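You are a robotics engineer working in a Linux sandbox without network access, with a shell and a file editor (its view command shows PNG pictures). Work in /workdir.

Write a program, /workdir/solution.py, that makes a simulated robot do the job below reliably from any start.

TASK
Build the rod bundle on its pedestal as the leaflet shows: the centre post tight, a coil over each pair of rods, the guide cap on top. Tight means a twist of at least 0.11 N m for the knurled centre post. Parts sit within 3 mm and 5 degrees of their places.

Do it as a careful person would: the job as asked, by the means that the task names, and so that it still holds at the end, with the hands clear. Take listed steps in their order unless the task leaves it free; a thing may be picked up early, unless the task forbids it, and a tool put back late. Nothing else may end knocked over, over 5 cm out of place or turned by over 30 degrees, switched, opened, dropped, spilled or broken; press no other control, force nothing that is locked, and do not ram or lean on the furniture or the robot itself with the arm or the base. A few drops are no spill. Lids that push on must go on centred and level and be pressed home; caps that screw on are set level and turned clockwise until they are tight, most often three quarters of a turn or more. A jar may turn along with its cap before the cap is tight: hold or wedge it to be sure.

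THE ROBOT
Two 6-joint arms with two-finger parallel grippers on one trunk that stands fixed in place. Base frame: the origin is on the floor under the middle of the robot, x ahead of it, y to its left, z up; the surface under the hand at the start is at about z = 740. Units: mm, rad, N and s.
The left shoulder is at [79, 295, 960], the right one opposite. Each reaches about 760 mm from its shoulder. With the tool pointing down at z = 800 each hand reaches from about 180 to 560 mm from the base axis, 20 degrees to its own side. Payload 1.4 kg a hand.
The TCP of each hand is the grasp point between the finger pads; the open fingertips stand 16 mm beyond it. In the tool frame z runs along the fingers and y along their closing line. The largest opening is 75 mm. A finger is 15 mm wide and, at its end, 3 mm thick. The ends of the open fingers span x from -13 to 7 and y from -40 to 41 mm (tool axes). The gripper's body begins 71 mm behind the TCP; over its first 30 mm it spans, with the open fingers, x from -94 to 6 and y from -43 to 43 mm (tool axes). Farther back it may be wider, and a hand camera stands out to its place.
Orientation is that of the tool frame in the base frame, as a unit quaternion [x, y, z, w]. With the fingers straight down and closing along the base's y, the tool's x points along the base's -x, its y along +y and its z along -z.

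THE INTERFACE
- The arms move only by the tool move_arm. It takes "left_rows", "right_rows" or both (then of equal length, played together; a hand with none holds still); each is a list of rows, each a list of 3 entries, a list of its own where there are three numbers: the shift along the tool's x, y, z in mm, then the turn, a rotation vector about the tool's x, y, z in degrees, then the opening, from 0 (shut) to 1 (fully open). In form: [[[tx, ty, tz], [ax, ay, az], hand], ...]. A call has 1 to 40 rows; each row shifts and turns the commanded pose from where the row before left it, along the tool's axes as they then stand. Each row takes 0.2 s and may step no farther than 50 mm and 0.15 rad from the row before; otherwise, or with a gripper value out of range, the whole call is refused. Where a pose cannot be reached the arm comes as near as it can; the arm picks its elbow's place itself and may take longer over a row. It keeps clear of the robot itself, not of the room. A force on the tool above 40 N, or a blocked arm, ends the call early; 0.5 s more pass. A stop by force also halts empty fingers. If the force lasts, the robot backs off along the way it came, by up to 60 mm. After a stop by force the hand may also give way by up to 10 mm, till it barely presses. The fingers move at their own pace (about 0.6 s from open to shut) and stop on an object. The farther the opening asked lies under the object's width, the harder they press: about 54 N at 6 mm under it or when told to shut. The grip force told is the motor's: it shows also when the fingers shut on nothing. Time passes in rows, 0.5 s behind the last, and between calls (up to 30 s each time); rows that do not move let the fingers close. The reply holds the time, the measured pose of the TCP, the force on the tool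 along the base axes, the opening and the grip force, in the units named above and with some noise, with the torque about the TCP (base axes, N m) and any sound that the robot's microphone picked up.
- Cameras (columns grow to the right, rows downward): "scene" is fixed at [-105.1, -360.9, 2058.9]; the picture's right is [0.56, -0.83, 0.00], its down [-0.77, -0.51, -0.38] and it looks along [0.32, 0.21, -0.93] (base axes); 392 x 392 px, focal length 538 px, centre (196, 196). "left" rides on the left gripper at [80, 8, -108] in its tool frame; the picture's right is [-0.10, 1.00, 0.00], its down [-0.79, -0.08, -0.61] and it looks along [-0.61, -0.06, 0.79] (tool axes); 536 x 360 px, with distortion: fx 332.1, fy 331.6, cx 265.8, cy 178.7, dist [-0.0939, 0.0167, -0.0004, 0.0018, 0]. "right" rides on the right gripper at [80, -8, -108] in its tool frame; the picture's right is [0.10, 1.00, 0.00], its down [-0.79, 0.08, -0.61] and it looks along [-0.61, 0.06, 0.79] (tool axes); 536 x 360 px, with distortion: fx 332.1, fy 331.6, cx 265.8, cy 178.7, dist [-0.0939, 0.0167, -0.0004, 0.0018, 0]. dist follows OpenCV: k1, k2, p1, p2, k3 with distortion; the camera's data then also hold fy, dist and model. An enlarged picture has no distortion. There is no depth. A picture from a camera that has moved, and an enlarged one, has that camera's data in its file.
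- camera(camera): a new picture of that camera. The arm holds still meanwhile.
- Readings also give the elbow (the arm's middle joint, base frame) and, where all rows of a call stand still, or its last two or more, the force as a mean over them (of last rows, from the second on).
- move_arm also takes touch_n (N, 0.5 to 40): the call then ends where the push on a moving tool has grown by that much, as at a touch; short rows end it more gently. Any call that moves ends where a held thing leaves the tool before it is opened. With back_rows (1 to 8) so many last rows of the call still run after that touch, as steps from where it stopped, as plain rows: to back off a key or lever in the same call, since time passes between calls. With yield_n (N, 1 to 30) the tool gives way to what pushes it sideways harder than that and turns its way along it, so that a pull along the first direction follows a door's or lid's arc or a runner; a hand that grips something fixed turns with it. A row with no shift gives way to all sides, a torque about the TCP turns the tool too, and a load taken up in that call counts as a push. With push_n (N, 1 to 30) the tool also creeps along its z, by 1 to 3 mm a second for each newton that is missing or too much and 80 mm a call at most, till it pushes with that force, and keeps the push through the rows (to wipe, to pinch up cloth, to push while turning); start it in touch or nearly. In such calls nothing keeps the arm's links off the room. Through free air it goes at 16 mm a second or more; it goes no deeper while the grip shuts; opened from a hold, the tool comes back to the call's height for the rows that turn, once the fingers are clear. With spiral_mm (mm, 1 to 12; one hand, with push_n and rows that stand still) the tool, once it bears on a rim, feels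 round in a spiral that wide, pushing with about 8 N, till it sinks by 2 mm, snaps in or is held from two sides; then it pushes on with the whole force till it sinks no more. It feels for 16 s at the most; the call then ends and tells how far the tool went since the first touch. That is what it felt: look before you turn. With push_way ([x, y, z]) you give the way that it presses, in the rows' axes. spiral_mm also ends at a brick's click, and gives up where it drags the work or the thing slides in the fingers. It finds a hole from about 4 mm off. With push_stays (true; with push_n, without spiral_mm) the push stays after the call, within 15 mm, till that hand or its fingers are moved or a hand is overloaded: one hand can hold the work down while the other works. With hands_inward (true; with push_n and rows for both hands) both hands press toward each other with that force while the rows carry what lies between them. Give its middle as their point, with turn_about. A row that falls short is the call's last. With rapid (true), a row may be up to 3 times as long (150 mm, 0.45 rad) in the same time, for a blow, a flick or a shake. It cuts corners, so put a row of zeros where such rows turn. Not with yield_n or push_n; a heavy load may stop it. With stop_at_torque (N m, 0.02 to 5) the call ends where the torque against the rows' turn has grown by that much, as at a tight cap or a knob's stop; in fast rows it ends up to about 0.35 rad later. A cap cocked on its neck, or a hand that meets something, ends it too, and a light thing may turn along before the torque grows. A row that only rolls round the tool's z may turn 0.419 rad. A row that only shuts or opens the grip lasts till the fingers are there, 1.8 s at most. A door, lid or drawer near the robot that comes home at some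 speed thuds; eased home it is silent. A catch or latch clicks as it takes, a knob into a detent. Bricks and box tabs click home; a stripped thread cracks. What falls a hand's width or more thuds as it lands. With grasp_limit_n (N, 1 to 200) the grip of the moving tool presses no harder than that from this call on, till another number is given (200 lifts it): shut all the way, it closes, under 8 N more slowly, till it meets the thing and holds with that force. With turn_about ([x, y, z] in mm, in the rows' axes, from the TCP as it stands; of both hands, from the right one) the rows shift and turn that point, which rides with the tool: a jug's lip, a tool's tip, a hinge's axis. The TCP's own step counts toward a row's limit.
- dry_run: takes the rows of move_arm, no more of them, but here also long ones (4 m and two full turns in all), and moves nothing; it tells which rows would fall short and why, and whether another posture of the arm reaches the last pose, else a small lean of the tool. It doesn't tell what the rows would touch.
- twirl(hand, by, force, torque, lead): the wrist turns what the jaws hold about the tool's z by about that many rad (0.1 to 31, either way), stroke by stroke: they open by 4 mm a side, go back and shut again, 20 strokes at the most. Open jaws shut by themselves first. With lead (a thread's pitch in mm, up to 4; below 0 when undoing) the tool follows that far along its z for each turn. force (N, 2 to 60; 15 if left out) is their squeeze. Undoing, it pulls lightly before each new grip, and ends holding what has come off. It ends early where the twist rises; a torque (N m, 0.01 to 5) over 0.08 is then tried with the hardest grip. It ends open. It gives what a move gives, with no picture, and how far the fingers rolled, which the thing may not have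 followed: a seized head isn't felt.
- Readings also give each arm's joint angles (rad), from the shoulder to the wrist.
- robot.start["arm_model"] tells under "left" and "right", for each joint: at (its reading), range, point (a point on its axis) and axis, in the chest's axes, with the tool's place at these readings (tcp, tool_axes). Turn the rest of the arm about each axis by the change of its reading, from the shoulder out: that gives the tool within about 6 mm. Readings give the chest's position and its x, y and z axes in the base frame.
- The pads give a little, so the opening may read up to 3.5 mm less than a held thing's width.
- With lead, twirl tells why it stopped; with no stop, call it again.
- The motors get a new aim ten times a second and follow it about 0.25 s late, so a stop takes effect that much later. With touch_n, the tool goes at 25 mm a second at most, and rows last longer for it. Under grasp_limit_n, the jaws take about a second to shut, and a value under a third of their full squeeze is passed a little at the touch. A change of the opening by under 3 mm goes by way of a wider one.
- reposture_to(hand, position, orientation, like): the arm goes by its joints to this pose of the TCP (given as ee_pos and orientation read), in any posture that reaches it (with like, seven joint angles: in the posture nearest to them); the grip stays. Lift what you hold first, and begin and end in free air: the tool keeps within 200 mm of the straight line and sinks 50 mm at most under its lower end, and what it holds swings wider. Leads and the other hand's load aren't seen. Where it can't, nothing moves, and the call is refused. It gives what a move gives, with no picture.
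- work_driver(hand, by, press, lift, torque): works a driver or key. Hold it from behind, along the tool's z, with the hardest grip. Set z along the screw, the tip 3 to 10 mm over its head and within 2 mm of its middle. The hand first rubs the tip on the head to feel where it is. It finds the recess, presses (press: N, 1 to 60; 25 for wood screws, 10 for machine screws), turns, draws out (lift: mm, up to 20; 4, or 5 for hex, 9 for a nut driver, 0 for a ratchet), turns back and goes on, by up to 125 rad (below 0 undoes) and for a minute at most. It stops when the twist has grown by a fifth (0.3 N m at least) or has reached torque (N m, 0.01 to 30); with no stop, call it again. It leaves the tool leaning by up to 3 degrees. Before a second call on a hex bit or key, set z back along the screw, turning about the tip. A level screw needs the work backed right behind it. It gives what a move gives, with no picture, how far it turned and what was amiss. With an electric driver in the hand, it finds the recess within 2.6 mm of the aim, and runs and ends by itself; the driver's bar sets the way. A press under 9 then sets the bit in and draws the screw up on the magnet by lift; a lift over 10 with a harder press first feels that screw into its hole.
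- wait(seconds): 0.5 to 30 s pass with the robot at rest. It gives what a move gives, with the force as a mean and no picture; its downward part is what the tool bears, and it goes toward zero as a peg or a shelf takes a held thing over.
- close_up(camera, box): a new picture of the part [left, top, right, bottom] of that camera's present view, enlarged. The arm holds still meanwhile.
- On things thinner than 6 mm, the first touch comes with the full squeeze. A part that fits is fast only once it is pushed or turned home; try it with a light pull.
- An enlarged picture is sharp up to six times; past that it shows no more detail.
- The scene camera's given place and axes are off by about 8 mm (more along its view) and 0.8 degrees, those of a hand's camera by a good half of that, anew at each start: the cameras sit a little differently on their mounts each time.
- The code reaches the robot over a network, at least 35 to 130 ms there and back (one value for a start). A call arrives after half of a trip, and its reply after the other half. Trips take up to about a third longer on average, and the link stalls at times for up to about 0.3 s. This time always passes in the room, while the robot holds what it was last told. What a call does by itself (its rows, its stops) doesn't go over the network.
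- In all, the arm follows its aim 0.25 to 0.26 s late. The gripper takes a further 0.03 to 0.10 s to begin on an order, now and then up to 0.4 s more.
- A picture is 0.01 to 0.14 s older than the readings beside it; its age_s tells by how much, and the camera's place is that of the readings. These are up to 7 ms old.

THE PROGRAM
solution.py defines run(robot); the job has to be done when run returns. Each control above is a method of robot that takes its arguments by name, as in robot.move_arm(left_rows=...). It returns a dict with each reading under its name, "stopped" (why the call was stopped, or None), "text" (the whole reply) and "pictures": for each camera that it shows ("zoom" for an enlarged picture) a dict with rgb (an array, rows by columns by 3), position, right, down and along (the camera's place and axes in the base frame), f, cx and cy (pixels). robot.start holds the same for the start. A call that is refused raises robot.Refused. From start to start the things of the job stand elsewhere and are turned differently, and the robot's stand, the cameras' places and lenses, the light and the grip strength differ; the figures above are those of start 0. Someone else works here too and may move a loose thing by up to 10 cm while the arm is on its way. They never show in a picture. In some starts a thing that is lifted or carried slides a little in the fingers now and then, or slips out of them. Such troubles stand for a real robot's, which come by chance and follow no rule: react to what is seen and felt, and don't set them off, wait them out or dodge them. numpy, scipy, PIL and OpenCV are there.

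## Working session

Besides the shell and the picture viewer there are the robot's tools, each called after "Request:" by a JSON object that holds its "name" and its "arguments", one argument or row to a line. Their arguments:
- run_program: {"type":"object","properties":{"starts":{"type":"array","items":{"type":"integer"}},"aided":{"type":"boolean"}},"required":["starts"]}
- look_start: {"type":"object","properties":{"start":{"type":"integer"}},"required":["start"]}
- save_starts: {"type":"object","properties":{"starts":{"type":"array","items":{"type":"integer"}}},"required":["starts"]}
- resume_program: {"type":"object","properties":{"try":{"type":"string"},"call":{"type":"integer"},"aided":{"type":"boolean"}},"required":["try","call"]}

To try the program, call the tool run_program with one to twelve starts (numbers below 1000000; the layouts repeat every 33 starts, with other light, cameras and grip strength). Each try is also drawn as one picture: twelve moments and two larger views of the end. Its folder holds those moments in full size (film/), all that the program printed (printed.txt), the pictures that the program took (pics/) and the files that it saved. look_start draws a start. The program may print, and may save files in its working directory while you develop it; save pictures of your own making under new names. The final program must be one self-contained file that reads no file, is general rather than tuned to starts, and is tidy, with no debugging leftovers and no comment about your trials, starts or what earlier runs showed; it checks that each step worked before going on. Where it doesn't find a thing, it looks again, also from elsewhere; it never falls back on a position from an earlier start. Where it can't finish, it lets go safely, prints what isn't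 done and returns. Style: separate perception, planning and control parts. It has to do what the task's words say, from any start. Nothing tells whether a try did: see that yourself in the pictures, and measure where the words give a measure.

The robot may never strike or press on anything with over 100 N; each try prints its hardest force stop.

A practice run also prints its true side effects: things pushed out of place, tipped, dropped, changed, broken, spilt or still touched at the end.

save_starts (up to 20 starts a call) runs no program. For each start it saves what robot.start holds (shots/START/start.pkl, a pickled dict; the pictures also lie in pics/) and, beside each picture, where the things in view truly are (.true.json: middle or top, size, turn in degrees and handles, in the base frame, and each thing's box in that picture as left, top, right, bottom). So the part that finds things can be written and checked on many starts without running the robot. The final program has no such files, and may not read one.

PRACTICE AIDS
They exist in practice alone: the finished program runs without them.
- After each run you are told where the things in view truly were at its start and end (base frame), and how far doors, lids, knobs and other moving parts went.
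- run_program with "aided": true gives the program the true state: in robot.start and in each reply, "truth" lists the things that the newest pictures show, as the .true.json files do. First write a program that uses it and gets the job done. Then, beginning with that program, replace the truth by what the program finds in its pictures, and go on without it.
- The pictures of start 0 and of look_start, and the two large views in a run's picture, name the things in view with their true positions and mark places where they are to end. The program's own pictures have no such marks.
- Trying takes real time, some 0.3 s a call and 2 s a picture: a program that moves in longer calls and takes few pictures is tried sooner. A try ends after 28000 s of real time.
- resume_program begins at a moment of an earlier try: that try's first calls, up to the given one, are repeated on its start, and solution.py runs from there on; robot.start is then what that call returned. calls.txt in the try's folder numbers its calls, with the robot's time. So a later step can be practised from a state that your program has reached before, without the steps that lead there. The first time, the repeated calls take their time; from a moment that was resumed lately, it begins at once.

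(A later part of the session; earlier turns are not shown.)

```bash
cd /workdir; cat src/e_finding.py
```

```text
# =====================================================================================
# Perception: finding the things, and where the hands truly are
# =====================================================================================
def colour_features(image):
    """Red and blue against green, and brightness, all as logarithms."""
    logs = np.log(image + 2)
    return logs[..., 0] - logs[..., 1], logs[..., 2] - logs[..., 1], logs.mean(-1)


class Palette:
    """Tells colours apart relative to the green table, as each camera has a cast of its own."""

    def __init__(self, views):
        red, blue, light = colour_features(np.vstack([view.image for view in views]))
        green = (red > -0.5) & (red < -0.12) & (blue > -0.3) & (blue < 0) & (light > 3.5)
        self.red, self.blue, self.light = (np.median(feature[green]) for feature in (red, blue, light))

    def masks(self, view):
        red, blue, light = colour_features(view.image)
        red, blue = red - self.red, blue - self.blue
        table = (np.hypot(red, blue) < 0.09) & (view.hidden == 0)
        light = light - (np.percentile(light[table], 70) if table.mean() > 0.03 else self.light)
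        copper = (red > 0.47) & (blue < -0.1)
        cream = (red > 0.17) & (red < 0.4) & (blue > -0.16) & (blue < 0.03) & (light > -0.25)
        near_copper = cv2.dilate(np.uint8(copper), np.ones((5, 5), np.uint8)) > 0
        masks = {"table": table, "copper": copper, "cream": cream, "blue": blue > 0.7, "bluish": blue > 0.38,
                 "brass": (red > 0.15) & (blue < -0.16) & ~near_copper,
                 "white": (red > 0.12) & (blue > 0.04) & (blue < 0.25) & (light > -0.4),
                 "black": (red > 0.08) & (blue > 0.03) & (blue < 0.36) & (light < -0.55)}
        return {name: mask & (view.hidden == 0) for name, mask in masks.items()}


def blob_places(view, mask, shape):
    """Middles of the patches of a mask that have about the size of this shape."""
    mask = cv2.morphologyEx(np.uint8(mask), cv2.MORPH_CLOSE, np.ones((3, 3), np.uint8))
    mask = cv2.morphologyEx(mask, cv2.MORPH_OPEN, np.ones((3, 3), np.uint8))
    _, _, stats, centres = cv2.connectedComponentsWithStats(mask)
    stand = shape.standing(shape.postures[0], TABLE_Z)
    places = []
    for area, centre in zip(stats[1:, cv2.CC_STAT_AREA], centres[1:]):
        place = view.at_height(centre, apply(stand, shape.middle)[2])
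        if area > 12 and distance(place, view.eye) < 750:
            expected = view.silhouette(Thing(shape, shift(place * (1, 1, 0)) @ stand).pieces()).sum()
            if 0.2 * expected < area < 3.5 * expected:
                places.append(place)
    return places


def outline_guesses(view, mask, shape, place, stands):
    """Poses over the origin, each moved to where its outline covers the mask best near a place.

    Gives those poses, how much they cover, and what share of their outline that is."""
    likely = np.where(view.hidden, 0, np.where(mask, 1, -0.7))
    patch, likely = view.patch(likely, place, 2.2 * shape.size, 110)
    guesses = []
    for stand in stands:
        height = apply(stand, shape.middle)[2]
        middle = patch.at_height((55, 55), height)
        outline = patch.silhouette(Thing(shape, shift(middle * (1, 1, 0)) @ stand).pieces())
        cover = cv2.matchTemplate(likely, np.float32(outline[20:90, 20:90]), cv2.TM_CCORR)
        _, best, _, corner = cv2.minMaxLoc(cover)
        middle = patch.at_height(np.add(corner, 35), height)
        guesses.append((shift(middle * (1, 1, 0)) @ stand, best, best / max(outline.sum(), 1)))
    return [np.array(column) for column in zip(*guesses)]


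def best_spin(view, fit):
    """A fit in that turn about its axis which shows the small marks best."""
    turned = [fit.pose @ turn("z", spin * DEG) for spin in fit.shape.spins]
    return max((fit_edges(view, Thing(fit.shape, T, spread(T, 1.5, (3, 3, 8), T))) for T in turned),
               key=lambda other: other.score) if len(turned) > 1 else fit


def recognise(view, mask, shape, place, postures, floors, tries=4):
    """The best fit of a shape near a place; its score is for both edges and colour."""
    stands = [shape.standing(posture, floor) for posture in postures for floor in floors]
    poses, covers, shares = outline_guesses(view, mask, shape, place, stands)
    order = np.argsort(-covers)[:tries]
    if shares[order[0]] < 0.1:
        return None
    fits = [fit_edges(view, Thing(shape, T, spread(T, (4, 4, 3 + len(floors)), 6))) for T in poses[order]]
    best = best_spin(view, fits[np.argmax([fit.score for fit in fits] + covers[order] / covers.max())])
    outline = (view.silhouette(best.pieces()) > 0) & (view.hidden == 0)
    best.score *= min(1.0, mask[outline].sum() / (0.45 * outline.sum() + 1))
    return best


def fit_in_all(views, thing):
    """A thing fitted to several views in turn, with the mean of their scores."""
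    fits = [thing]
    for view in views * 2:
        fits.append(refit(view, fits[-1], 0.7, 0.5))
    fits = fits[-len(views):]
    return replace(fits[-1], score=np.mean([fit.score for fit in fits]), found=sum(fit.found for fit in fits))


def recognise_anyhow(views, shape, place):
    """The best fit of a shape near a place, in any posture and at any height, from views with their masks."""
    heights = place[2] + np.arange(-30, 31, 4.0)
    around = np.stack(grid(*[np.linspace(-0.7, 0.7, 25) * shape.size] * 2, heights - place[2]), -1) + place
    inside = np.all([view.lookup(masks[shape.colour] | (view.hidden > 0), view.project(around), True)
                     for view, masks in views], axis=0)
    inside &= np.any([view.lookup(masks[shape.colour], view.project(around)) for view, masks in views], axis=0)
    if not inside.any():
        return None
    middle = np.median(around[inside], axis=0)
    stands = rise(middle[2]) @ shape.any_postures @ shift(-shape.middle)
    guesses = [outline_guesses(view, masks[shape.colour] & (view.hidden == 0), shape, middle, stands) for view, masks in views]
    order = np.argsort(-sum(covers / max(covers.max(), 1) for _, covers, _ in guesses))[:16]
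    views = [view for view, _ in views]
    starts = [best_spin(views[0], fit_edges(views[0], Thing(shape, T, spread(T, 5, 10)))) for T in guesses[0][0][order]]
    return max((fit_in_all(views, start) for start in starts), key=merit)


def find_fingertips(view, opening):
    """How far the fingers are shifted from where the camera's given place would have them."""
    shape = Fingertips(opening)
    edges = shape.edges(view.eye)
    shifts = shift(np.stack(grid(*[np.arange(-18, 18.1, 1.5)] * 3), -1))
    light = colour_features(view.image)[2]
    contrast = sum(side * view.lookup(light, view.project(apply(shifts, edges[:, :3] + side * edges[:, 3:6])))
                   for side in (1, -1))
    T = shifts[np.argmax(contrast.clip(-0.5, 0.5).mean(1))]
    return fit_edges(view, Thing(shape, T, spread(T, 3, 0.01)))


def find_leaflet(views):
    """The leaflet's pose from pairs of a view and its masks: white within its border, table around it."""
    half, along = LEAFLET.WIDTH / 2, np.linspace(-0.9, 0.9, 13) * LEAFLET.WIDTH / 2
    heights = np.linspace(15, 200, 7)

    def border(gap):
        front = np.c_[0 * along - gap, along, 0 * along] if gap > 0 else LEAFLET.sheet(along, 0 * along - gap)
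        return np.vstack([front, LEAFLET.sheet(*grid((-half - gap, half + gap), heights))])

    best = np.array([600.0, 0, 0])
    for steps, counts, gap in (((12, 20, 5 * DEG), (18, 15, 3), 14), ((3, 4, 1.25 * DEG), (6, 7, 4), 5)):
        x, y, yaw = grid(*[b + s * np.arange(-n, n + 1) for b, s, n in zip(best, steps, counts)])
        poses = shift(np.c_[x, y, 0 * x + TABLE_Z]) @ turn("z", yaw)
        inner, outer = apply(poses, border(-gap)), apply(poses, border(gap))
        votes = sum((view.lookup(masks["white"], view.project(inner)) & view.lookup(masks["table"], view.project(outer)))
                    .sum(1) for view, masks in views)
        winners = votes >= 0.95 * votes.max()
        best = np.array([x[winners].mean(), y[winners].mean(), yaw[winners].mean()])
    return Thing(LEAFLET, shift((best[0], best[1], TABLE_Z)) @ turn("z", best[2]), fitted=True)


def table_bounds(views):
    """The least and greatest x and y at which the table is seen."""
    points = []
    for view, masks in views:
        solid = cv2.erode(np.uint8(masks["table"]), np.ones((7, 7), np.uint8))
        points.append(view.at_height(np.argwhere(solid[::3, ::3])[:, ::-1] * 3, TABLE_Z))
    return np.percentile(np.vstack(points)[:, :2], (0.1, 99.9), axis=0)


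def bare_spots(views):
    """Places on the table, each with the radius within which nothing but table was seen."""
    x, y = np.arange(150, 700, 10), np.arange(-600, 600, 10)
    cells = np.stack(grid(x, y, [TABLE_Z]), -1)
    bare = np.any([view.lookup(masks["table"], view.project(cells)) for view, masks in views], axis=0)
    room = cv2.distanceTransform(np.pad(np.uint8(bare).reshape(len(x), -1), 1), cv2.DIST_L2, 5)[1:-1, 1:-1]
    return np.c_[cells, 10 * room.ravel()][bare]


def update_stock(scene, views, shape, upset=False):
    """Brings the loose things of one kind up to date with wide views, given as pairs with their masks."""
    alike = (PEDESTAL, COLLAR) if shape is COLLAR or not upset else ()
    backdrop = [box_corners(*scene.SHELF)] + [piece for thing in scene.things for piece in thing.pieces()
                                              if thing.fitted and thing.shape in (LEAFLET, shape, *alike)]
    views = [(view.without(backdrop, 4), masks) for view, masks in views]
    places, near = [], 12 + shape.size / 4
    for view, masks in views:
        mask = masks[shape.colour] & (view.hidden == 0)
        places += [(view, mask, place) for place in blob_places(view, mask, shape) if scene.on_table(place)]
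    for thing in scene.loose(shape):
        in_view = any(distance(view.eye, thing.middle) < 450 and view.shows(apply(thing.pose, shape.corners)).all()
                      for view, _ in views)
        if in_view and not thing.inspected and all(distance(place[:2], thing.middle[:2]) > near for *_, place in places):
            scene.things.remove(thing)
    places.sort(key=lambda entry: -entry[0].shows(circle(shape.size / 2, entry[2], 12)).mean()
                + distance(entry[0].eye, entry[2]) / 1000)
    tried = []
    for view, mask, place in places:
        known = [thing for thing in scene.loose(shape) if distance(place[:2], thing.middle[:2]) < near]
        if any(thing.score > 0.7 and thing.found > 45 for thing in known) or sum(distance(place, old) < near for old in tried) > 1:
            continue
        tried.append(place)
        postures, floors = (shape.all_postures, scene.floors(shape, place)) if upset else (shape.postures, scene.floors())
        fit = recognise(view, mask, shape, place, postures, floors, 3)
        if fit and fit.score > (0.25 if upset else 0.35) + 0.12 * scene.letdowns(fit):
            rivals = [fit] + [thing for thing in scene.loose(shape) if distance(fit.middle, thing.middle) < near]
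            scene.things = [thing for thing in scene.things if thing not in rivals]
            scene.things.append(max(rivals, key=merit))
    for thing in sorted(scene.loose(shape), key=merit):
        if scene.missing(shape) < 0:
            scene.things.remove(thing)


def racked_rods(rack, places=RACK.PLACES):
    poses = [shift(apply(rack.pose, place - UP * RACK.DEPTH)) for place in places]
    return [Thing(ROD, T, spread(T, 0.7, (1.5, 1.5, 0.1))) for T in poses]


def find_rack(scene, view, masks, near, places):
    """The rack near a point: cream within the border of its top, and a blue nose over each of these places."""
    noses = places + UP * (ROD.BLUE - RACK.DEPTH)
    cream = masks["cream"] & (view.silhouette(scene.fitted(PEDESTAL)[0].pieces()) == 0)
    others = [thing for thing in scene.things if scene.holder(thing).shape is not RACK]
    to_blue = cv2.distanceTransform(np.uint8(~masks["blue"]), cv2.DIST_L2, 3) / view.scale(near + 100 * UP)

    def ranked(T, steps, counts, gap):
        x, y, yaw = grid(*[step * np.arange(-n, n + 1) for step, n in zip(steps, counts)])
        poses = T @ shift(np.c_[x, y, 0 * x]) @ turn("z", yaw * DEG)
        inner, outer, under = (view.lookup(cream, view.project(apply(poses, points))) for points in
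                               (RACK.border(-gap), RACK.border(gap), RACK.border(gap) - 2 * UP * RACK.HALF))
        nose_gaps = view.lookup(to_blue, view.project(apply(poses, noses)), 99)
        return poses[np.argsort(-(inner & ~(outer & under)).sum(1) - 3 * np.exp(-(nose_gaps / gap) ** 2).sum(1))]

    rough, fits = ranked(shift(np.r_[near[:2], RACK.TOP]), (9, 9, 8), (13, 13, 22), 9), []
    for _ in range(4):
        T = ranked(rough[0], (2, 2, 1.5), (6, 6, 5), 2.5)[0]
        rough = rough[distance(apply(rough, RACK.PLACES[:1])[:, 0], apply(rough[0], RACK.PLACES[0])) > 15]
        rack = Thing(RACK, T, spread(T, (4, 4, 2), (0.4, 0.4, 2)))
        rack = fit_edges(view.among(others + racked_rods(rack, places)), rack)
        seen = [view.lookup(to_blue, view.project(nose), 99) < 3 for nose in apply(rack.pose, noses) if view.shows(nose)]
        fits.append(replace(rack, score=rack.score * np.mean([True] + seen)))
    return max(fits, key=merit)


def spot_rack(scene, views):
    """The full rack, from the wide view that shows it best."""
    backdrop = [piece for thing in scene.things if thing.fitted for piece in thing.pieces()]
    best = Thing(RACK, np.eye(4))
    for view, masks in views:
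        for place in blob_places(view, masks["cream"] & (view.without(backdrop, 4).hidden == 0), RACK):
            if scene.on_table(place) and merit(best) < 65:
                best = max(best, find_rack(scene, view, masks, place, RACK.PLACES), key=merit)
    return best


def bar_likeness(view, masks):
    """For each pixel, from 0 to 1, how clearly it lies on a bar about as wide as a rod: a dark one or a less green one."""
    size = int(4.5 * ROD.RADIUS * view.scale(view.at_height(view.centre, TABLE_Z))) | 1
    disc = cv2.getStructuringElement(cv2.MORPH_ELLIPSE, (size, size))
    red, _, light = colour_features(view.image)
    dark, ground = cv2.morphologyEx(light, cv2.MORPH_BLACKHAT, disc), cv2.morphologyEx(red, cv2.MORPH_OPEN, disc)
    green = np.median(red[masks["table"]]) if masks["table"].any() else -0.26
    bar = np.where(ground < green + 0.14, (red - ground) / 0.16, dark / 0.3)
    return np.clip(bar - 0.2, 0, 1) * (view.hidden == 0)


def trace_rod(scene, views, pixel):
    """The rod whose nose the first view shows at a pixel, along whichever way all views show a bar."""
    view, postures = views[0][0], all_ways(steepest=120, step=3)
    ray, poses = view.rays(pixel), []
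    for floor in [TABLE_Z] + scene.floors(ROD, view.at_height(pixel, TABLE_Z)):
        height = floor + ROD.RADIUS + np.maximum(*np.outer((ROD.BLUE, ROD.BLUE - ROD.LENGTH), postures[:, 2, 2]))
        poses.append(shift(view.eye + np.outer((height - view.eye[2]) / ray[2], ray)) @ postures @ rise(-ROD.BLUE))
    poses = np.vstack(poses)
    body, beyond, nose = (apply(poses, np.outer(heights, UP)) for heights in (np.arange(3, 96, 6), (-7, -12, -17), [ROD.BLUE]))
    votes = 1.5 * (abs(poses[:, 2, 2]) < 0.01)
    for other, masks in views:
        slack = np.ones((1 if other is view else int(5 * other.scale(nose[0, 0])) | 1,) * 2, np.uint8)
        bars, blue = cv2.dilate(bar_likeness(other, masks), slack), cv2.dilate(np.uint8(masks["bluish"]), slack)
        votes += (other.lookup(bars, other.project(body)).sum(1) - other.lookup(bars, other.project(beyond)).sum(1)
                  + 4 * other.lookup(blue, other.project(nose))[:, 0]) * (1 if other is view else 0.6)
    fits = [fit_edges(view, Thing(ROD, T, spread(T, 2, (2, 2, 0.1), T @ rise(ROD.BLUE))))
            for T in poses[np.argsort(-votes)[:5]]]
    return max(fits, key=merit)


def stray_noses(scene, view, masks, known):
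    """The pixels at which a view shows what may be a blue nose, other than these rods'; the bluest first."""
    print_area = LEAFLET.sheet(*grid((-LEAFLET.WIDTH / 2, LEAFLET.WIDTH / 2), (25, LEAFLET.LENGTH)))
    hidden = [box_corners(*scene.SHELF), apply(scene.fitted(LEAFLET)[0].pose, print_area)]
    hidden += [apply(rod.pose, np.vstack([circle(8, UP * z, 8) for z in (ROD.NOSE - 3, ROD.LENGTH + 3)])) for rod in known]
    free, blueness, noses = view.without(hidden, 3).hidden == 0, colour_features(view.image)[1], []
    for colour in ("bluish", "blue"):
        mask = cv2.morphologyEx(np.uint8(masks[colour]), cv2.MORPH_CLOSE, np.ones((3, 3), np.uint8))
        _, labels, stats, centres = cv2.connectedComponentsWithStats(mask)
        for label, (area, centre) in enumerate(zip(stats[:, cv2.CC_STAT_AREA], centres)):
            place = view.at_height(centre, TABLE_Z)
            if (label and scene.on_table(place) and 20 < area / view.scale(place) ** 2 < 400 and view.lookup(free, centre)
                    and all(distance(centre, other) > 12 * view.scale(place) for _, other in noses)):
                noses.append((np.percentile(blueness[labels == label], 80), centre))
    return [centre for _, centre in sorted(noses, key=lambda nose: -nose[0])]


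def update_rods(scene, views):
    """Adds the missing rods that wide views show: standing in the rack, or strayed."""
    for rod in racked_rods(scene.loose(RACK)[0]):
        nose = apply(rod.pose, UP * ROD.BLUE)
        votes = [view.lookup(masks["blue"], view.project(circle(2, nose, 6))).any()
                 for view, masks in views if view.shows(nose)]
        if (scene.missing(ROD) > 0 and len(votes) > 1 and all(votes)
                and all(distance(other.middle, rod.middle) > 15 for other in scene.loose(ROD))):
            scene.things.append(rod)
    for first, (view, masks) in enumerate(views):
        fits = [trace_rod(scene, views[first:] + views[:first], pixel)
                for pixel in stray_noses(scene, view, masks, scene.loose(ROD) + scene.fitted(ROD))[:3]]
        for fit in sorted(fits, key=merit, reverse=True)[:max(scene.missing(ROD), 0)]:
            if fit.score > 0.65 + 0.1 * scene.letdowns(fit) and fit.found > 45:
                scene.things.append(fit)


def pinched(shape, T, frame):
    """A part that was at T in the tool's frame, once the pads have squared and centred it."""
    point = apply(frame, PAD)
    T = turned_about(T, aligning(T[:3, 2], T[:3, 2] * (1, 0, 1)), apply(T, point))
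    T = shift(-apply(T, point) * (0, 1, 0)) @ T
    return Thing(shape, T, spread(T, (1.5, 0.5, 1.0), (1.0, 2.5, 2.5), shift(PAD)))


def nose_slide(view, blue, T):
    """How far a rod that was at T has slid along itself, going by where its blue nose is seen."""
    heights, slides = np.arange(92.5, 126), np.arange(-25.0, 13)
    radii = np.interp(heights, (ROD.TAPER, ROD.LENGTH), (ROD.RADIUS, ROD.TIP))
    facing = unit(apply(inverse(T), view.eye) * (1, 1, 0))
    P = apply(T @ rise(slides), np.outer(radii, facing) + np.outer(heights, UP))
    seen, nose = view.lookup(blue, view.project(P)), (heights > ROD.NOSE) & (heights < ROD.LENGTH)
    votes = np.where(nose, 2 * seen - view.shows(P), -seen).sum(1)
    best = np.argmax(votes)
    return slides[best] if votes[best] > max(votes[abs(slides) < 2].max() + 2, 6) else 0.0


def fit_held(view, masks, tool, held):
    """The part in a hand, in the tool's frame.  Where it isn't as before, it is sought slid and swung."""
    T = tool @ held.pose
    loose = spread(T, (2, 0.5, 2), (1, 4, 3), tool @ shift(PAD))
    slid = nose_slide(view, masks["blue"], T) if held.shape is ROD else 0.0
    T = T @ rise(slid)
    best = fit_edges(view, Thing(held.shape, T, loose if slid else held.cov + loose / 50))
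    slides = (0,) if held.shape is ROD else range(-15, 16, 5)
    for enough, gain, slides, swings in ((0.93, 6, (0,), (0,)), (0.7, 15, slides, range(-30, 31, 6))):
        if best.score < enough:
            starts = [turned_about(T @ rise(float(slide)), twist(np.r_[0, 0, 0, tool[:3, 1] * swing * DEG]), apply(tool, PAD))
                      for slide, swing in zip(*grid(slides, swings))]
            fit = max((fit_edges(view, Thing(held.shape, start, loose)) for start in starts), key=merit)
            fit = fit_edges(view, Thing(held.shape, fit.pose, loose))
            if merit(fit) > merit(best) + gain:
                best = fit
    return replace(best, pose=inverse(tool) @ best.pose)


def foot_on(view, T, level):
    """Where a rod near pose T meets a light face at a level: going down the rod, the first step to brighter."""
    eye = apply(inverse(T), view.eye)
    rim = circle(ROD.RADIUS - 0.5, (0, 0, 0), 36)
    feet = T @ rise((level - T[2, 3]) / T[2, 2] + np.arange(12, -12, -0.2))
    pixels = view.project(apply(feet, rim[unit(rim) @ unit(eye * (1, 1, 0)) > 0.6]))
    light = cv2.remap(colour_features(view.image)[2], np.float32(pixels), None, cv2.INTER_LINEAR,
                      borderMode=cv2.BORDER_REPLICATE).mean(1)
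    steps = light[6:] - light[:-6]
    peaks = 4 + np.flatnonzero((steps[1:-1] >= steps[:-2]) & (steps[1:-1] > steps[2:])
                               & (steps[1:-1] > max(0.1, 0.4 * steps.max())))
    if not len(peaks) or view.lookup(view.hidden, pixels[max(peaks[0] - 12, 0):peaks[0] + 5]).any():
        return None
    return view.at_height(view.project(feet[peaks[0], :3, 3]), level)


def with_foot_at(T, foot):
    """The pose of a held rod, swung and slid in the pads so that its lower end is at a point."""
    swung = turned_about(T, aligning(T[:3, 3] - PAD, foot - PAD), PAD)
    return pose(swung[:3, :3], foot)


@dataclass
class Sighting:
    """The pedestal as fitted in the frame of a tool, and the joint angles at the time."""

    kinematics: Kinematics
    joints: np.ndarray
    pedestal: Thing


def calibrate(sightings):
    """Fits the errors of the arms so that all sightings agree on a level pedestal; gives that pedestal."""
    groups = []
    first = sightings[0].kinematics.tool(sightings[0].joints) @ sightings[0].pedestal.pose
    start = np.r_[first[:2, 3], np.arctan2(first[1, 0], first[0, 0])]
    for kinematics in {sighting.kinematics: None for sighting in sightings}:
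        own = [sighting for sighting in sightings if sighting.kinematics is kinematics]
        q = np.array([sighting.joints for sighting in own])
        seen, weights = [], []
        for sighting, tool in zip(own, kinematics.tool(q)):
            T = sighting.pedestal.pose
            quarter = QUARTERS[np.argmax((tool @ T @ QUARTERS)[:, :3, 0] @ first[:3, 0])]
            cov = sighting.pedestal.cov + spread(T, 0.35, 0.12)
            seen.append((T, inverse(quarter)))
            weights.append(np.linalg.cholesky(np.linalg.inv(cov)).T)
        groups.append((kinematics, q, kinematics.gravity_torque(q), *np.swapaxes(seen, 0, 1), np.array(weights)))

    def pedestal_pose(x):
        return shift((x[0], x[1], TABLE_Z + PEDESTAL.HEIGHT)) @ turn("z", x[2])

    def residuals(x):
        parts = [x[3:]]
        for (kinematics, q, torque, seen, quarters, weights), errors in zip(groups, x[3:].reshape(-1, 24)):
            kinematics.errors = errors * kinematics.ERROR_SIZE
            miss = untwist(inverse(kinematics.tool(q, torque) @ seen) @ pedestal_pose(x) @ quarters)
            miss = np.einsum("nij,nj->ni", weights, miss)
            parts.append((miss / (1 + (miss ** 2).sum(1, keepdims=True) / 25) ** 0.25).ravel())
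        return np.concatenate(parts)

    x = least_squares(residuals, np.r_[start, np.zeros(24 * len(groups))], x_scale="jac").x
    misfit = np.sqrt(np.mean(residuals(x)[len(x) - 3:] ** 2))
    return Thing(PEDESTAL, pedestal_pose(x), spread(pedestal_pose(x), 0.3, 0.1), 1 / max(misfit, 1), fitted=True)
```

```bash
cd /workdir; sed -n 1,330p src/f_planning.py
```

```text
# =====================================================================================
# Planning
# =====================================================================================
class Setback(Exception):
    """A step didn't go as planned; it may be tried again."""


class Scene:
    """What is known to be in the way."""

    SHELF = np.array([0.0, 0.0, 826.0]), np.array([165.0, 440.0, 36.0])  # the plate that the arms stand on
    MOUNT = (60.0, 300.0), 68.0, 1010.0  # the left arm's foot on it: place, radius, top
    FAR = 40.0  # greater gaps than this aren't told apart

    def __init__(self):
        self.things = []
        self.bounds = np.array([(-np.inf, -np.inf), (np.inf, np.inf)])
        self.spots = np.zeros((0, 4))
        self.gone = []  # things that weren't there at a closer look

    def loose(self, shape):
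        return [thing for thing in self.things if thing.shape is shape and not thing.fitted]

    def fitted(self, shape):
        return [thing for thing in self.things if thing.shape is shape and thing.fitted]

    @property
    def bases(self):
        """The things whose poses are so well known that a camera's pose may be taken from them."""
        return [thing for thing in self.fitted(PEDESTAL) + self.fitted(COLLAR) if thing.score]

    def missing(self, shape):
        return shape.count - sum(thing.shape is shape for thing in self.things)

    def rods_in(self, rack):
        return [rod for rod in self.loose(ROD) if rack.shape is RACK and rack.distance(apply(rod.pose, 8 * UP)) < 0]

    def holder(self, part):
        """The rack for a rod that stands in it, else the part itself."""
        return next((rack for rack in self.loose(RACK) if part in self.rods_in(rack)), part)

    def places_taken(self, rack):
        feet = [apply(inverse(rack.pose), rod.pose[:3, 3]) for rod in self.rods_in(rack)]
        return RACK.PLACES[np.array([np.argmin(distance(RACK.PLACES, foot)) for foot in feet], int)]

    def move_rack(self, rack, seen):
        """Takes over a new fit of the rack; the rods in it go along."""
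        for rod, moved in zip(self.rods_in(rack), racked_rods(seen, self.places_taken(rack))):
            rod.pose, rod.cov, rod.inspected = moved.pose, moved.cov, True
        rack.pose, rack.cov = seen.pose, seen.cov

    def forget(self, thing):
        self.gone.append(thing)
        self.things.remove(thing)

    def distrust(self, thing):
        """A thing wasn't seen as expected.  It is to be inspected anew; the second time, it is forgotten."""
        for other in [thing, *self.rods_in(self.holder(thing))]:
            other.inspected = False
        if self.letdowns(thing):
            self.things.remove(thing)
        self.gone.append(replace(thing))

    def letdowns(self, thing):
        """How often a closer look has found no such thing at this place."""
        return sum(old.shape is thing.shape and distance(old.middle, thing.middle) < 20 for old in self.gone)

    def floors(self, shape=None, point=None):
        """Heights of what a thing may lie on: the table or a board, and the tops of what stands near a point."""
        floors = [TABLE_Z + 4]
        for thing in self.things if shape else ():
            if distance(point[:2], thing.pose[:2, 3]) < thing.shape.size / 2 and thing.shape is not shape:
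                if thing.shape in (PEDESTAL, RACK, COLLAR):
                    floors.append(thing.pose[2, 3])
                elif thing.shape is ROD and shape is CAP:
                    floors.append(thing.top[2])
        return sorted({2.0 * round(floor / 2) for floor in floors})

    def on_table(self, point):
        return np.all((point[:2] > self.bounds[0] + (5, 50)) & (point[:2] < np.minimum(self.bounds[1] - 20, 850)))

    def body_distance(self, P):
        """Distance to the room that the robot keeps free around itself."""
        (x, y), radius, top = self.MOUNT
        feet = joined_distance(np.hypot(P[:, 0] - x, abs(P[:, 1]) - y) - radius, P[:, 2] - top)
        return np.minimum(box_distance(P, *self.SHELF) - 8, feet)

    def gap_to_things(self, spheres, ignore=()):
        """The least gap to anything but the table, for each set of spheres (..., n, 4).  Its sides count as walls."""
        centres, radii = spheres.reshape(-1, 4)[:, :3], spheres[..., 3].ravel()
        low, high = np.array(centres.T - radii, order="C"), np.array(centres.T + radii, order="C")
        gaps = np.minimum(np.minimum(self.bounds[1, 1] - high[1], low[1] - self.bounds[0, 1]), self.FAR)
        solids = [(apply(thing.pose, thing.shape.corners), thing.distance) for thing in self.things if thing not in ignore]
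        for corners, gap in solids + [(box_corners(self.SHELF[0], self.SHELF[1] + (8, 8, 150)), self.body_distance)]:
            near = np.flatnonzero(low[2] < corners[:, 2].max() + self.FAR)
            for axis in (1, 0):
                near = near[(low[axis, near] < corners[:, axis].max() + self.FAR)
                            & (high[axis, near] > corners[:, axis].min() - self.FAR)]
            if len(near):
                gaps[near] = np.minimum(gaps[near], gap(centres[near]) - radii[near])
        return gaps.reshape(spheres.shape[:-1]).min(-1)

    def unhidden(self, view, target):
        """The view, with the things that may stand in front of a target counted as hidden."""
        reach, height = distance(view.eye, target.middle), target.middle[2]
        return view.without([piece for thing in self.things if thing is not target
                             for piece in thing.pieces()
                             if distance(view.eye, piece).min() < reach and piece[:, 2].max() > height + 1
                             and apply(inverse(view.camera), piece)[:, 2].min() > 20])


def gap_to_table(spheres):
    """The big spheres also keep over the flat things that lie on the table."""
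    radii = spheres[..., 3]
    return (spheres[..., 2] - TABLE_Z - radii - np.where(radii > 10, 15, 0)).min(-1)


def carried(T, spheres):
    """Spheres (n, 4) at each of the poses T."""
    centres = apply(T, spheres[:, :3])
    return np.concatenate([centres, np.broadcast_to(spheres[:, 3:], centres.shape[:-1] + (1,))], -1)


def hand_spheres(arm, q, opening, load=None):
    """Spheres for the hand, the forearm and a load (a thing in the tool's frame) at joint angles q."""
    spheres = arm.gripper.spheres(opening)
    if load is not None:
        spheres = np.vstack([spheres, load.shape.spheres(load.pose)])
    return np.concatenate([carried(arm.kinematics.tool(q), spheres), arm_spheres(arm.kinematics, q)], -2)


def hand_clearance(scene, arm, q, opening=0.0):
    """The room that a hand has on its way.  It keeps well over the table, where things may have been moved."""
    spheres = hand_spheres(arm, q, max(opening, arm.opening, arm.width), arm.held)
    return np.minimum(scene.gap_to_things(spheres), 0.3 * gap_to_table(spheres))


def height_to_clear(scene, arm, opening):
    """How far a hand has to rise to be free of things, also while its fingers go to another opening."""
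    heights = np.arange(0, 131, 10.0)
    q = arm.kinematics.joints(rise(heights) @ arm.tool)
    gaps = np.min([scene.gap_to_things(hand_spheres(arm, q, wide, arm.held))
                   for wide in np.linspace(arm.width, opening, 5)], axis=0)
    in_reach = np.cumprod((arm.kinematics.margin(q) > 0.03) | (heights == 0))
    return heights[np.argmax(np.where(in_reach, np.minimum(gaps, 3), -np.inf))]


def joint_line(kinematics, a, b, step, angle=0.13):
    """Joint angles from a to b, so dense that the tool shifts by at most step and turns by at most angle."""
    tools = kinematics.ideal_tool(np.linspace(a, b, 9))
    moves = untwist(inverse(tools[:-1]) @ tools[1:])
    need = 8 * max(np.linalg.norm(moves[:, :3], axis=1).max() / step, np.linalg.norm(moves[:, 3:], axis=1).max() / angle)
    return np.linspace(a, b, int(need) + 2)[1:]


def tool_line(kinematics, a, b, step):
    """Joint angles that take the tool straight from pose a to pose b."""
    move = untwist(inverse(a) @ b)
    count = int(max(np.linalg.norm(move[:3]) / step, np.linalg.norm(move[3:]) / 0.1)) + 1
    return kinematics.joints(a @ twist(np.outer(np.arange(1, count + 1) / count, move)))


def plan_route(scene, arm, goal, wanted=18.0):
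    """Corners of a free route in joint space.  At each end it may go up, or first sideways and then up."""
    kinematics = arm.kinematics

    def gaps(q):
        return hand_clearance(scene, arm, q)

    def exits(q, floor):
        """Ways out of one end, as (length, joint angles along the way)."""
        tool, found = kinematics.tool(q), []
        for aside in np.vstack([np.zeros(3), circle(65, (0, 0, 0), 8)]):
            moved = shift(aside) @ tool
            path = np.vstack([q, tool_line(kinematics, tool, moved, 9), tool_line(kinematics, moved, rise(199.0) @ moved, 12.5)])
            good = np.cumprod((kinematics.margin(path) > min(0.03, kinematics.margin(q))) & (gaps(path) > floor)).sum()
            for up in (0, 2, 4, 6, 9, 12, 16):
                if len(path) - 16 + up <= good:
                    found.append((1.5 * np.linalg.norm(aside) + 12.5 * up, path[:len(path) - 16 + up]))
        return found or [(0.0, q[None])]

    ends = [min(wanted, gap) for gap in gaps(np.array([arm.joints, goal]))]

    def shortfall(a, b, step):
        path = joint_line(kinematics, a, b, step, step / 120)
        places = kinematics.tool(path)[:, :3, 3]
        need = np.min([gap - 1.5 + 0.15 * distance(places, kinematics.tool(q)[:3, 3])
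                       for gap, q in zip(ends, (arm.joints, goal))], axis=0)
        return (np.minimum(need, wanted) - gaps(path)).max()

    if shortfall(arm.joints, goal, 10) <= 0:
        return [goal[None]]
    pairs = [(a + b, out, into) for a, out in exits(arm.joints, ends[0] - 2.5) for b, into in exits(goal, ends[1] - 2.5)]
    pairs.sort(key=lambda pair: pair[0])
    best = (np.inf, None)
    for via in ([], [arm.raised((arm.joints[0] + goal[0]) / 2)]):
        for _, out, into in pairs[:40] + pairs[40::max(1, len(pairs) // 80)]:
            corners = [out[-1], *via, into[-1]]
            if max(shortfall(a, b, 35) for a, b in zip(corners, corners[1:])) < best[0]:
                lack = max(shortfall(a, b, 10) for a, b in zip(corners, corners[1:]))
                best = min(best, (lack, [out, *[q[None] for q in via], into[-1:], into[::-1]]), key=lambda b: b[0])
                if lack <= 0:
                    return best[1]
    if best[0] > wanted - 6:
        raise Setback("no free route")
    return best[1]


def viewpoints(scene, arm, point, ranges, gap=25.0):
    """Joint angles from which the hand's camera sees a point past the fingers, and the ways it then looks."""
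    kinematics = arm.kinematics
    heading = np.arctan2(*(point - kinematics.base)[1::-1])
    yaw, pitch, across, up, reach = grid(np.arange(-75, 76, 25), np.arange(-30, 41, 14), (-0.25, 0, 0.25),
                                         (-0.12, -0.3), ranges)
    hands = hand_down(heading + yaw * DEG, pitch * DEG)
    seen = apply(arm.mount, unit(np.c_[across, up, 1 + 0 * up]) * reach[:, None])
    tools = pose(hands[:, :3, :3], point - np.einsum("nij,nj->ni", hands[:, :3, :3], seen))
    q = kinematics.joints(tools)
    good = np.flatnonzero(kinematics.margin(q) > 0.12)
    eyes = (tools[good] @ arm.mount)[:, :3, 3]
    sight = np.linspace(eyes, point, 16, axis=1)[:, :-3]
    open_view = scene.gap_to_things(np.concatenate([sight, 0 * sight[..., :1]], -1),
                                    [thing for thing in scene.things if thing.shape is not LEAFLET]) > 5
    good, eyes = good[open_view], eyes[open_view]
    free = np.concatenate([hand_clearance(scene, arm, part, Gripper.FULL) > gap for part in np.array_split(q[good], 8)])
    return q[good[free]], unit(point - eyes[free])


def spread_out(q, count):
    """So many of these joint angles, as unlike as can be, in the order of the wrist's roll."""
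    if not len(q):
        return q
    scaled = q / (q.std(0) + 0.1)
    chosen = [int(np.argmax(distance(scaled, scaled.mean(0))))]
    while len(chosen) < min(count, len(q)):
        chosen.append(int(np.argmax(distance(scaled[:, None], scaled[chosen]).min(1))))
    return q[sorted(chosen, key=lambda i: q[i, 5])]


LIFT = 45.0    # the hand comes down on a part from this height, and lifts it as far
HOVER = 22.0   # the gap under a part when it is lined up with its seat
RELEASE = 6.0  # how much wider than a part the fingers open to let it go
STROKE_STEP = 7  # degrees between the poses of a stroke
RELAY = 3.0    # the cost of setting a part down on its way
RUN_UP = 7.0   # how far before a part the fingers come down to push it


@dataclass(eq=False)
class Seat:
    """Where a part is to go: a place in the frame of a base, or of the world where there is no base."""

    shape: Shape
    base: Thing
    place: np.ndarray
    entry: float = 0.0   # how far above the place the part first meets what it goes into or onto
    drops: tuple = (0,)  # how far it may be left to slide home by itself
    rods: tuple = ()     # the rods that it slides over
    part: Thing = None

    @property
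    def pose(self):
        return self.place if self.base is None else self.base.pose @ self.place

    def height(self, part):
        """How far the underside of a part is above where it is to be."""
        return (apply(part.pose, self.shape.foot) - apply(self.pose, self.shape.foot))[2]

    @property
    def offset(self):
        """How far the part lies aside, along the seat's axes."""
        return apply(inverse(self.pose), self.part.pose[:3, 3]) * (1, 1, 0)

    @property
    def skew(self):
        """How far the part is turned about the upright."""
        return untwist(inverse(self.pose) @ self.part.pose)[5]

    @property
    def measured(self):
        """Whether the part has been seen in the seat, and sharply enough to tell how it sits."""
        return self.part.score > 0 and (self.shape is not COIL or self.part.cov[5, 5] < (0.75 * DEG) ** 2)

    def doubt(self):
        """Forgets how the part was seen to sit."""
        self.part.pose = self.pose if self.shape.limits else self.part.pose
        self.part.cov, self.part.score = spread(self.pose, *self.shape.play, self.pose), 0.0

    def clear_height(self, drop):
        """How far above its place at the seat the hand goes when it has let go."""
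        return max(self.entry + HOVER + 3, drop + LIFT)


def plan_seats(scene, arms, shape):
    """The seats for the parts of one kind, in the order in which they are best filled."""
    if shape is COLLAR:
        return [Seat(COLLAR, scene.fitted(PEDESTAL)[0], rise(PEDESTAL.SOCKET_HEIGHT + COLLAR.DISC), COLLAR.FOOT)]
    collar, rods = scene.fitted(COLLAR)[0], scene.fitted(ROD)
    tips, top = ROD.LENGTH - COLLAR.DEPTH, COLLAR.HUB + POST.LENGTH
    if shape is POST:
        return [Seat(POST, collar, rise(COLLAR.HUB + POST.THREAD), COLLAR.STUD - COLLAR.HUB - POST.THREAD)]
    if shape is CAP:
        return [Seat(CAP, collar, rise(top + CAP.DISC), tips - top, rods=rods)]
    if shape is ROD:
        stock = np.mean([rod.middle for rod in scene.loose(ROD) or [collar]], axis=0)
        shoulder = min((arm.kinematics.base for arm in arms), key=lambda base: distance(base, stock))
        seats = [Seat(ROD, collar, shift(hole - UP * COLLAR.DEPTH), COLLAR.DEPTH, (0, 8)) for hole in HOLES]
        return sorted(seats, key=lambda seat: -distance(seat.pose[:3, 3], shoulder))
    seats = [Seat(COIL, collar, Q @ shift((PAIR_RADIUS, 0, COIL.HALF)), tips, range(0, 81, 8)) for Q in QUARTERS]
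    for seat in seats:
        seat.rods = sorted(rods, key=lambda rod: distance(rod.middle, seat.pose[:3, 3]))[:2]
    return sorted(seats, key=lambda seat: seat.pose[:3, 3] @ (-1, 0.3, 0))


@dataclass
class Grasp:
    cost: float
    arm: "Arm"
    frame: np.ndarray  # of the tool, in the part's frame
    width: float
    opening: float


def working_costs(scene, arm, tools, heights, opening, part=None):
    """What it costs to work at each tool pose and straight above it; infinite without reach or room."""
    _, first, same = np.unique(np.rint(tools[:, :3] * (300, 300, 300, 3)).reshape(-1, 12) + 0.0, axis=0,
                               return_index=True, return_inverse=True)
    tools, costs = tools[first], np.full(len(first), np.inf)
    q = arm.kinematics.joints(rise(heights)[:, None] @ tools)
```

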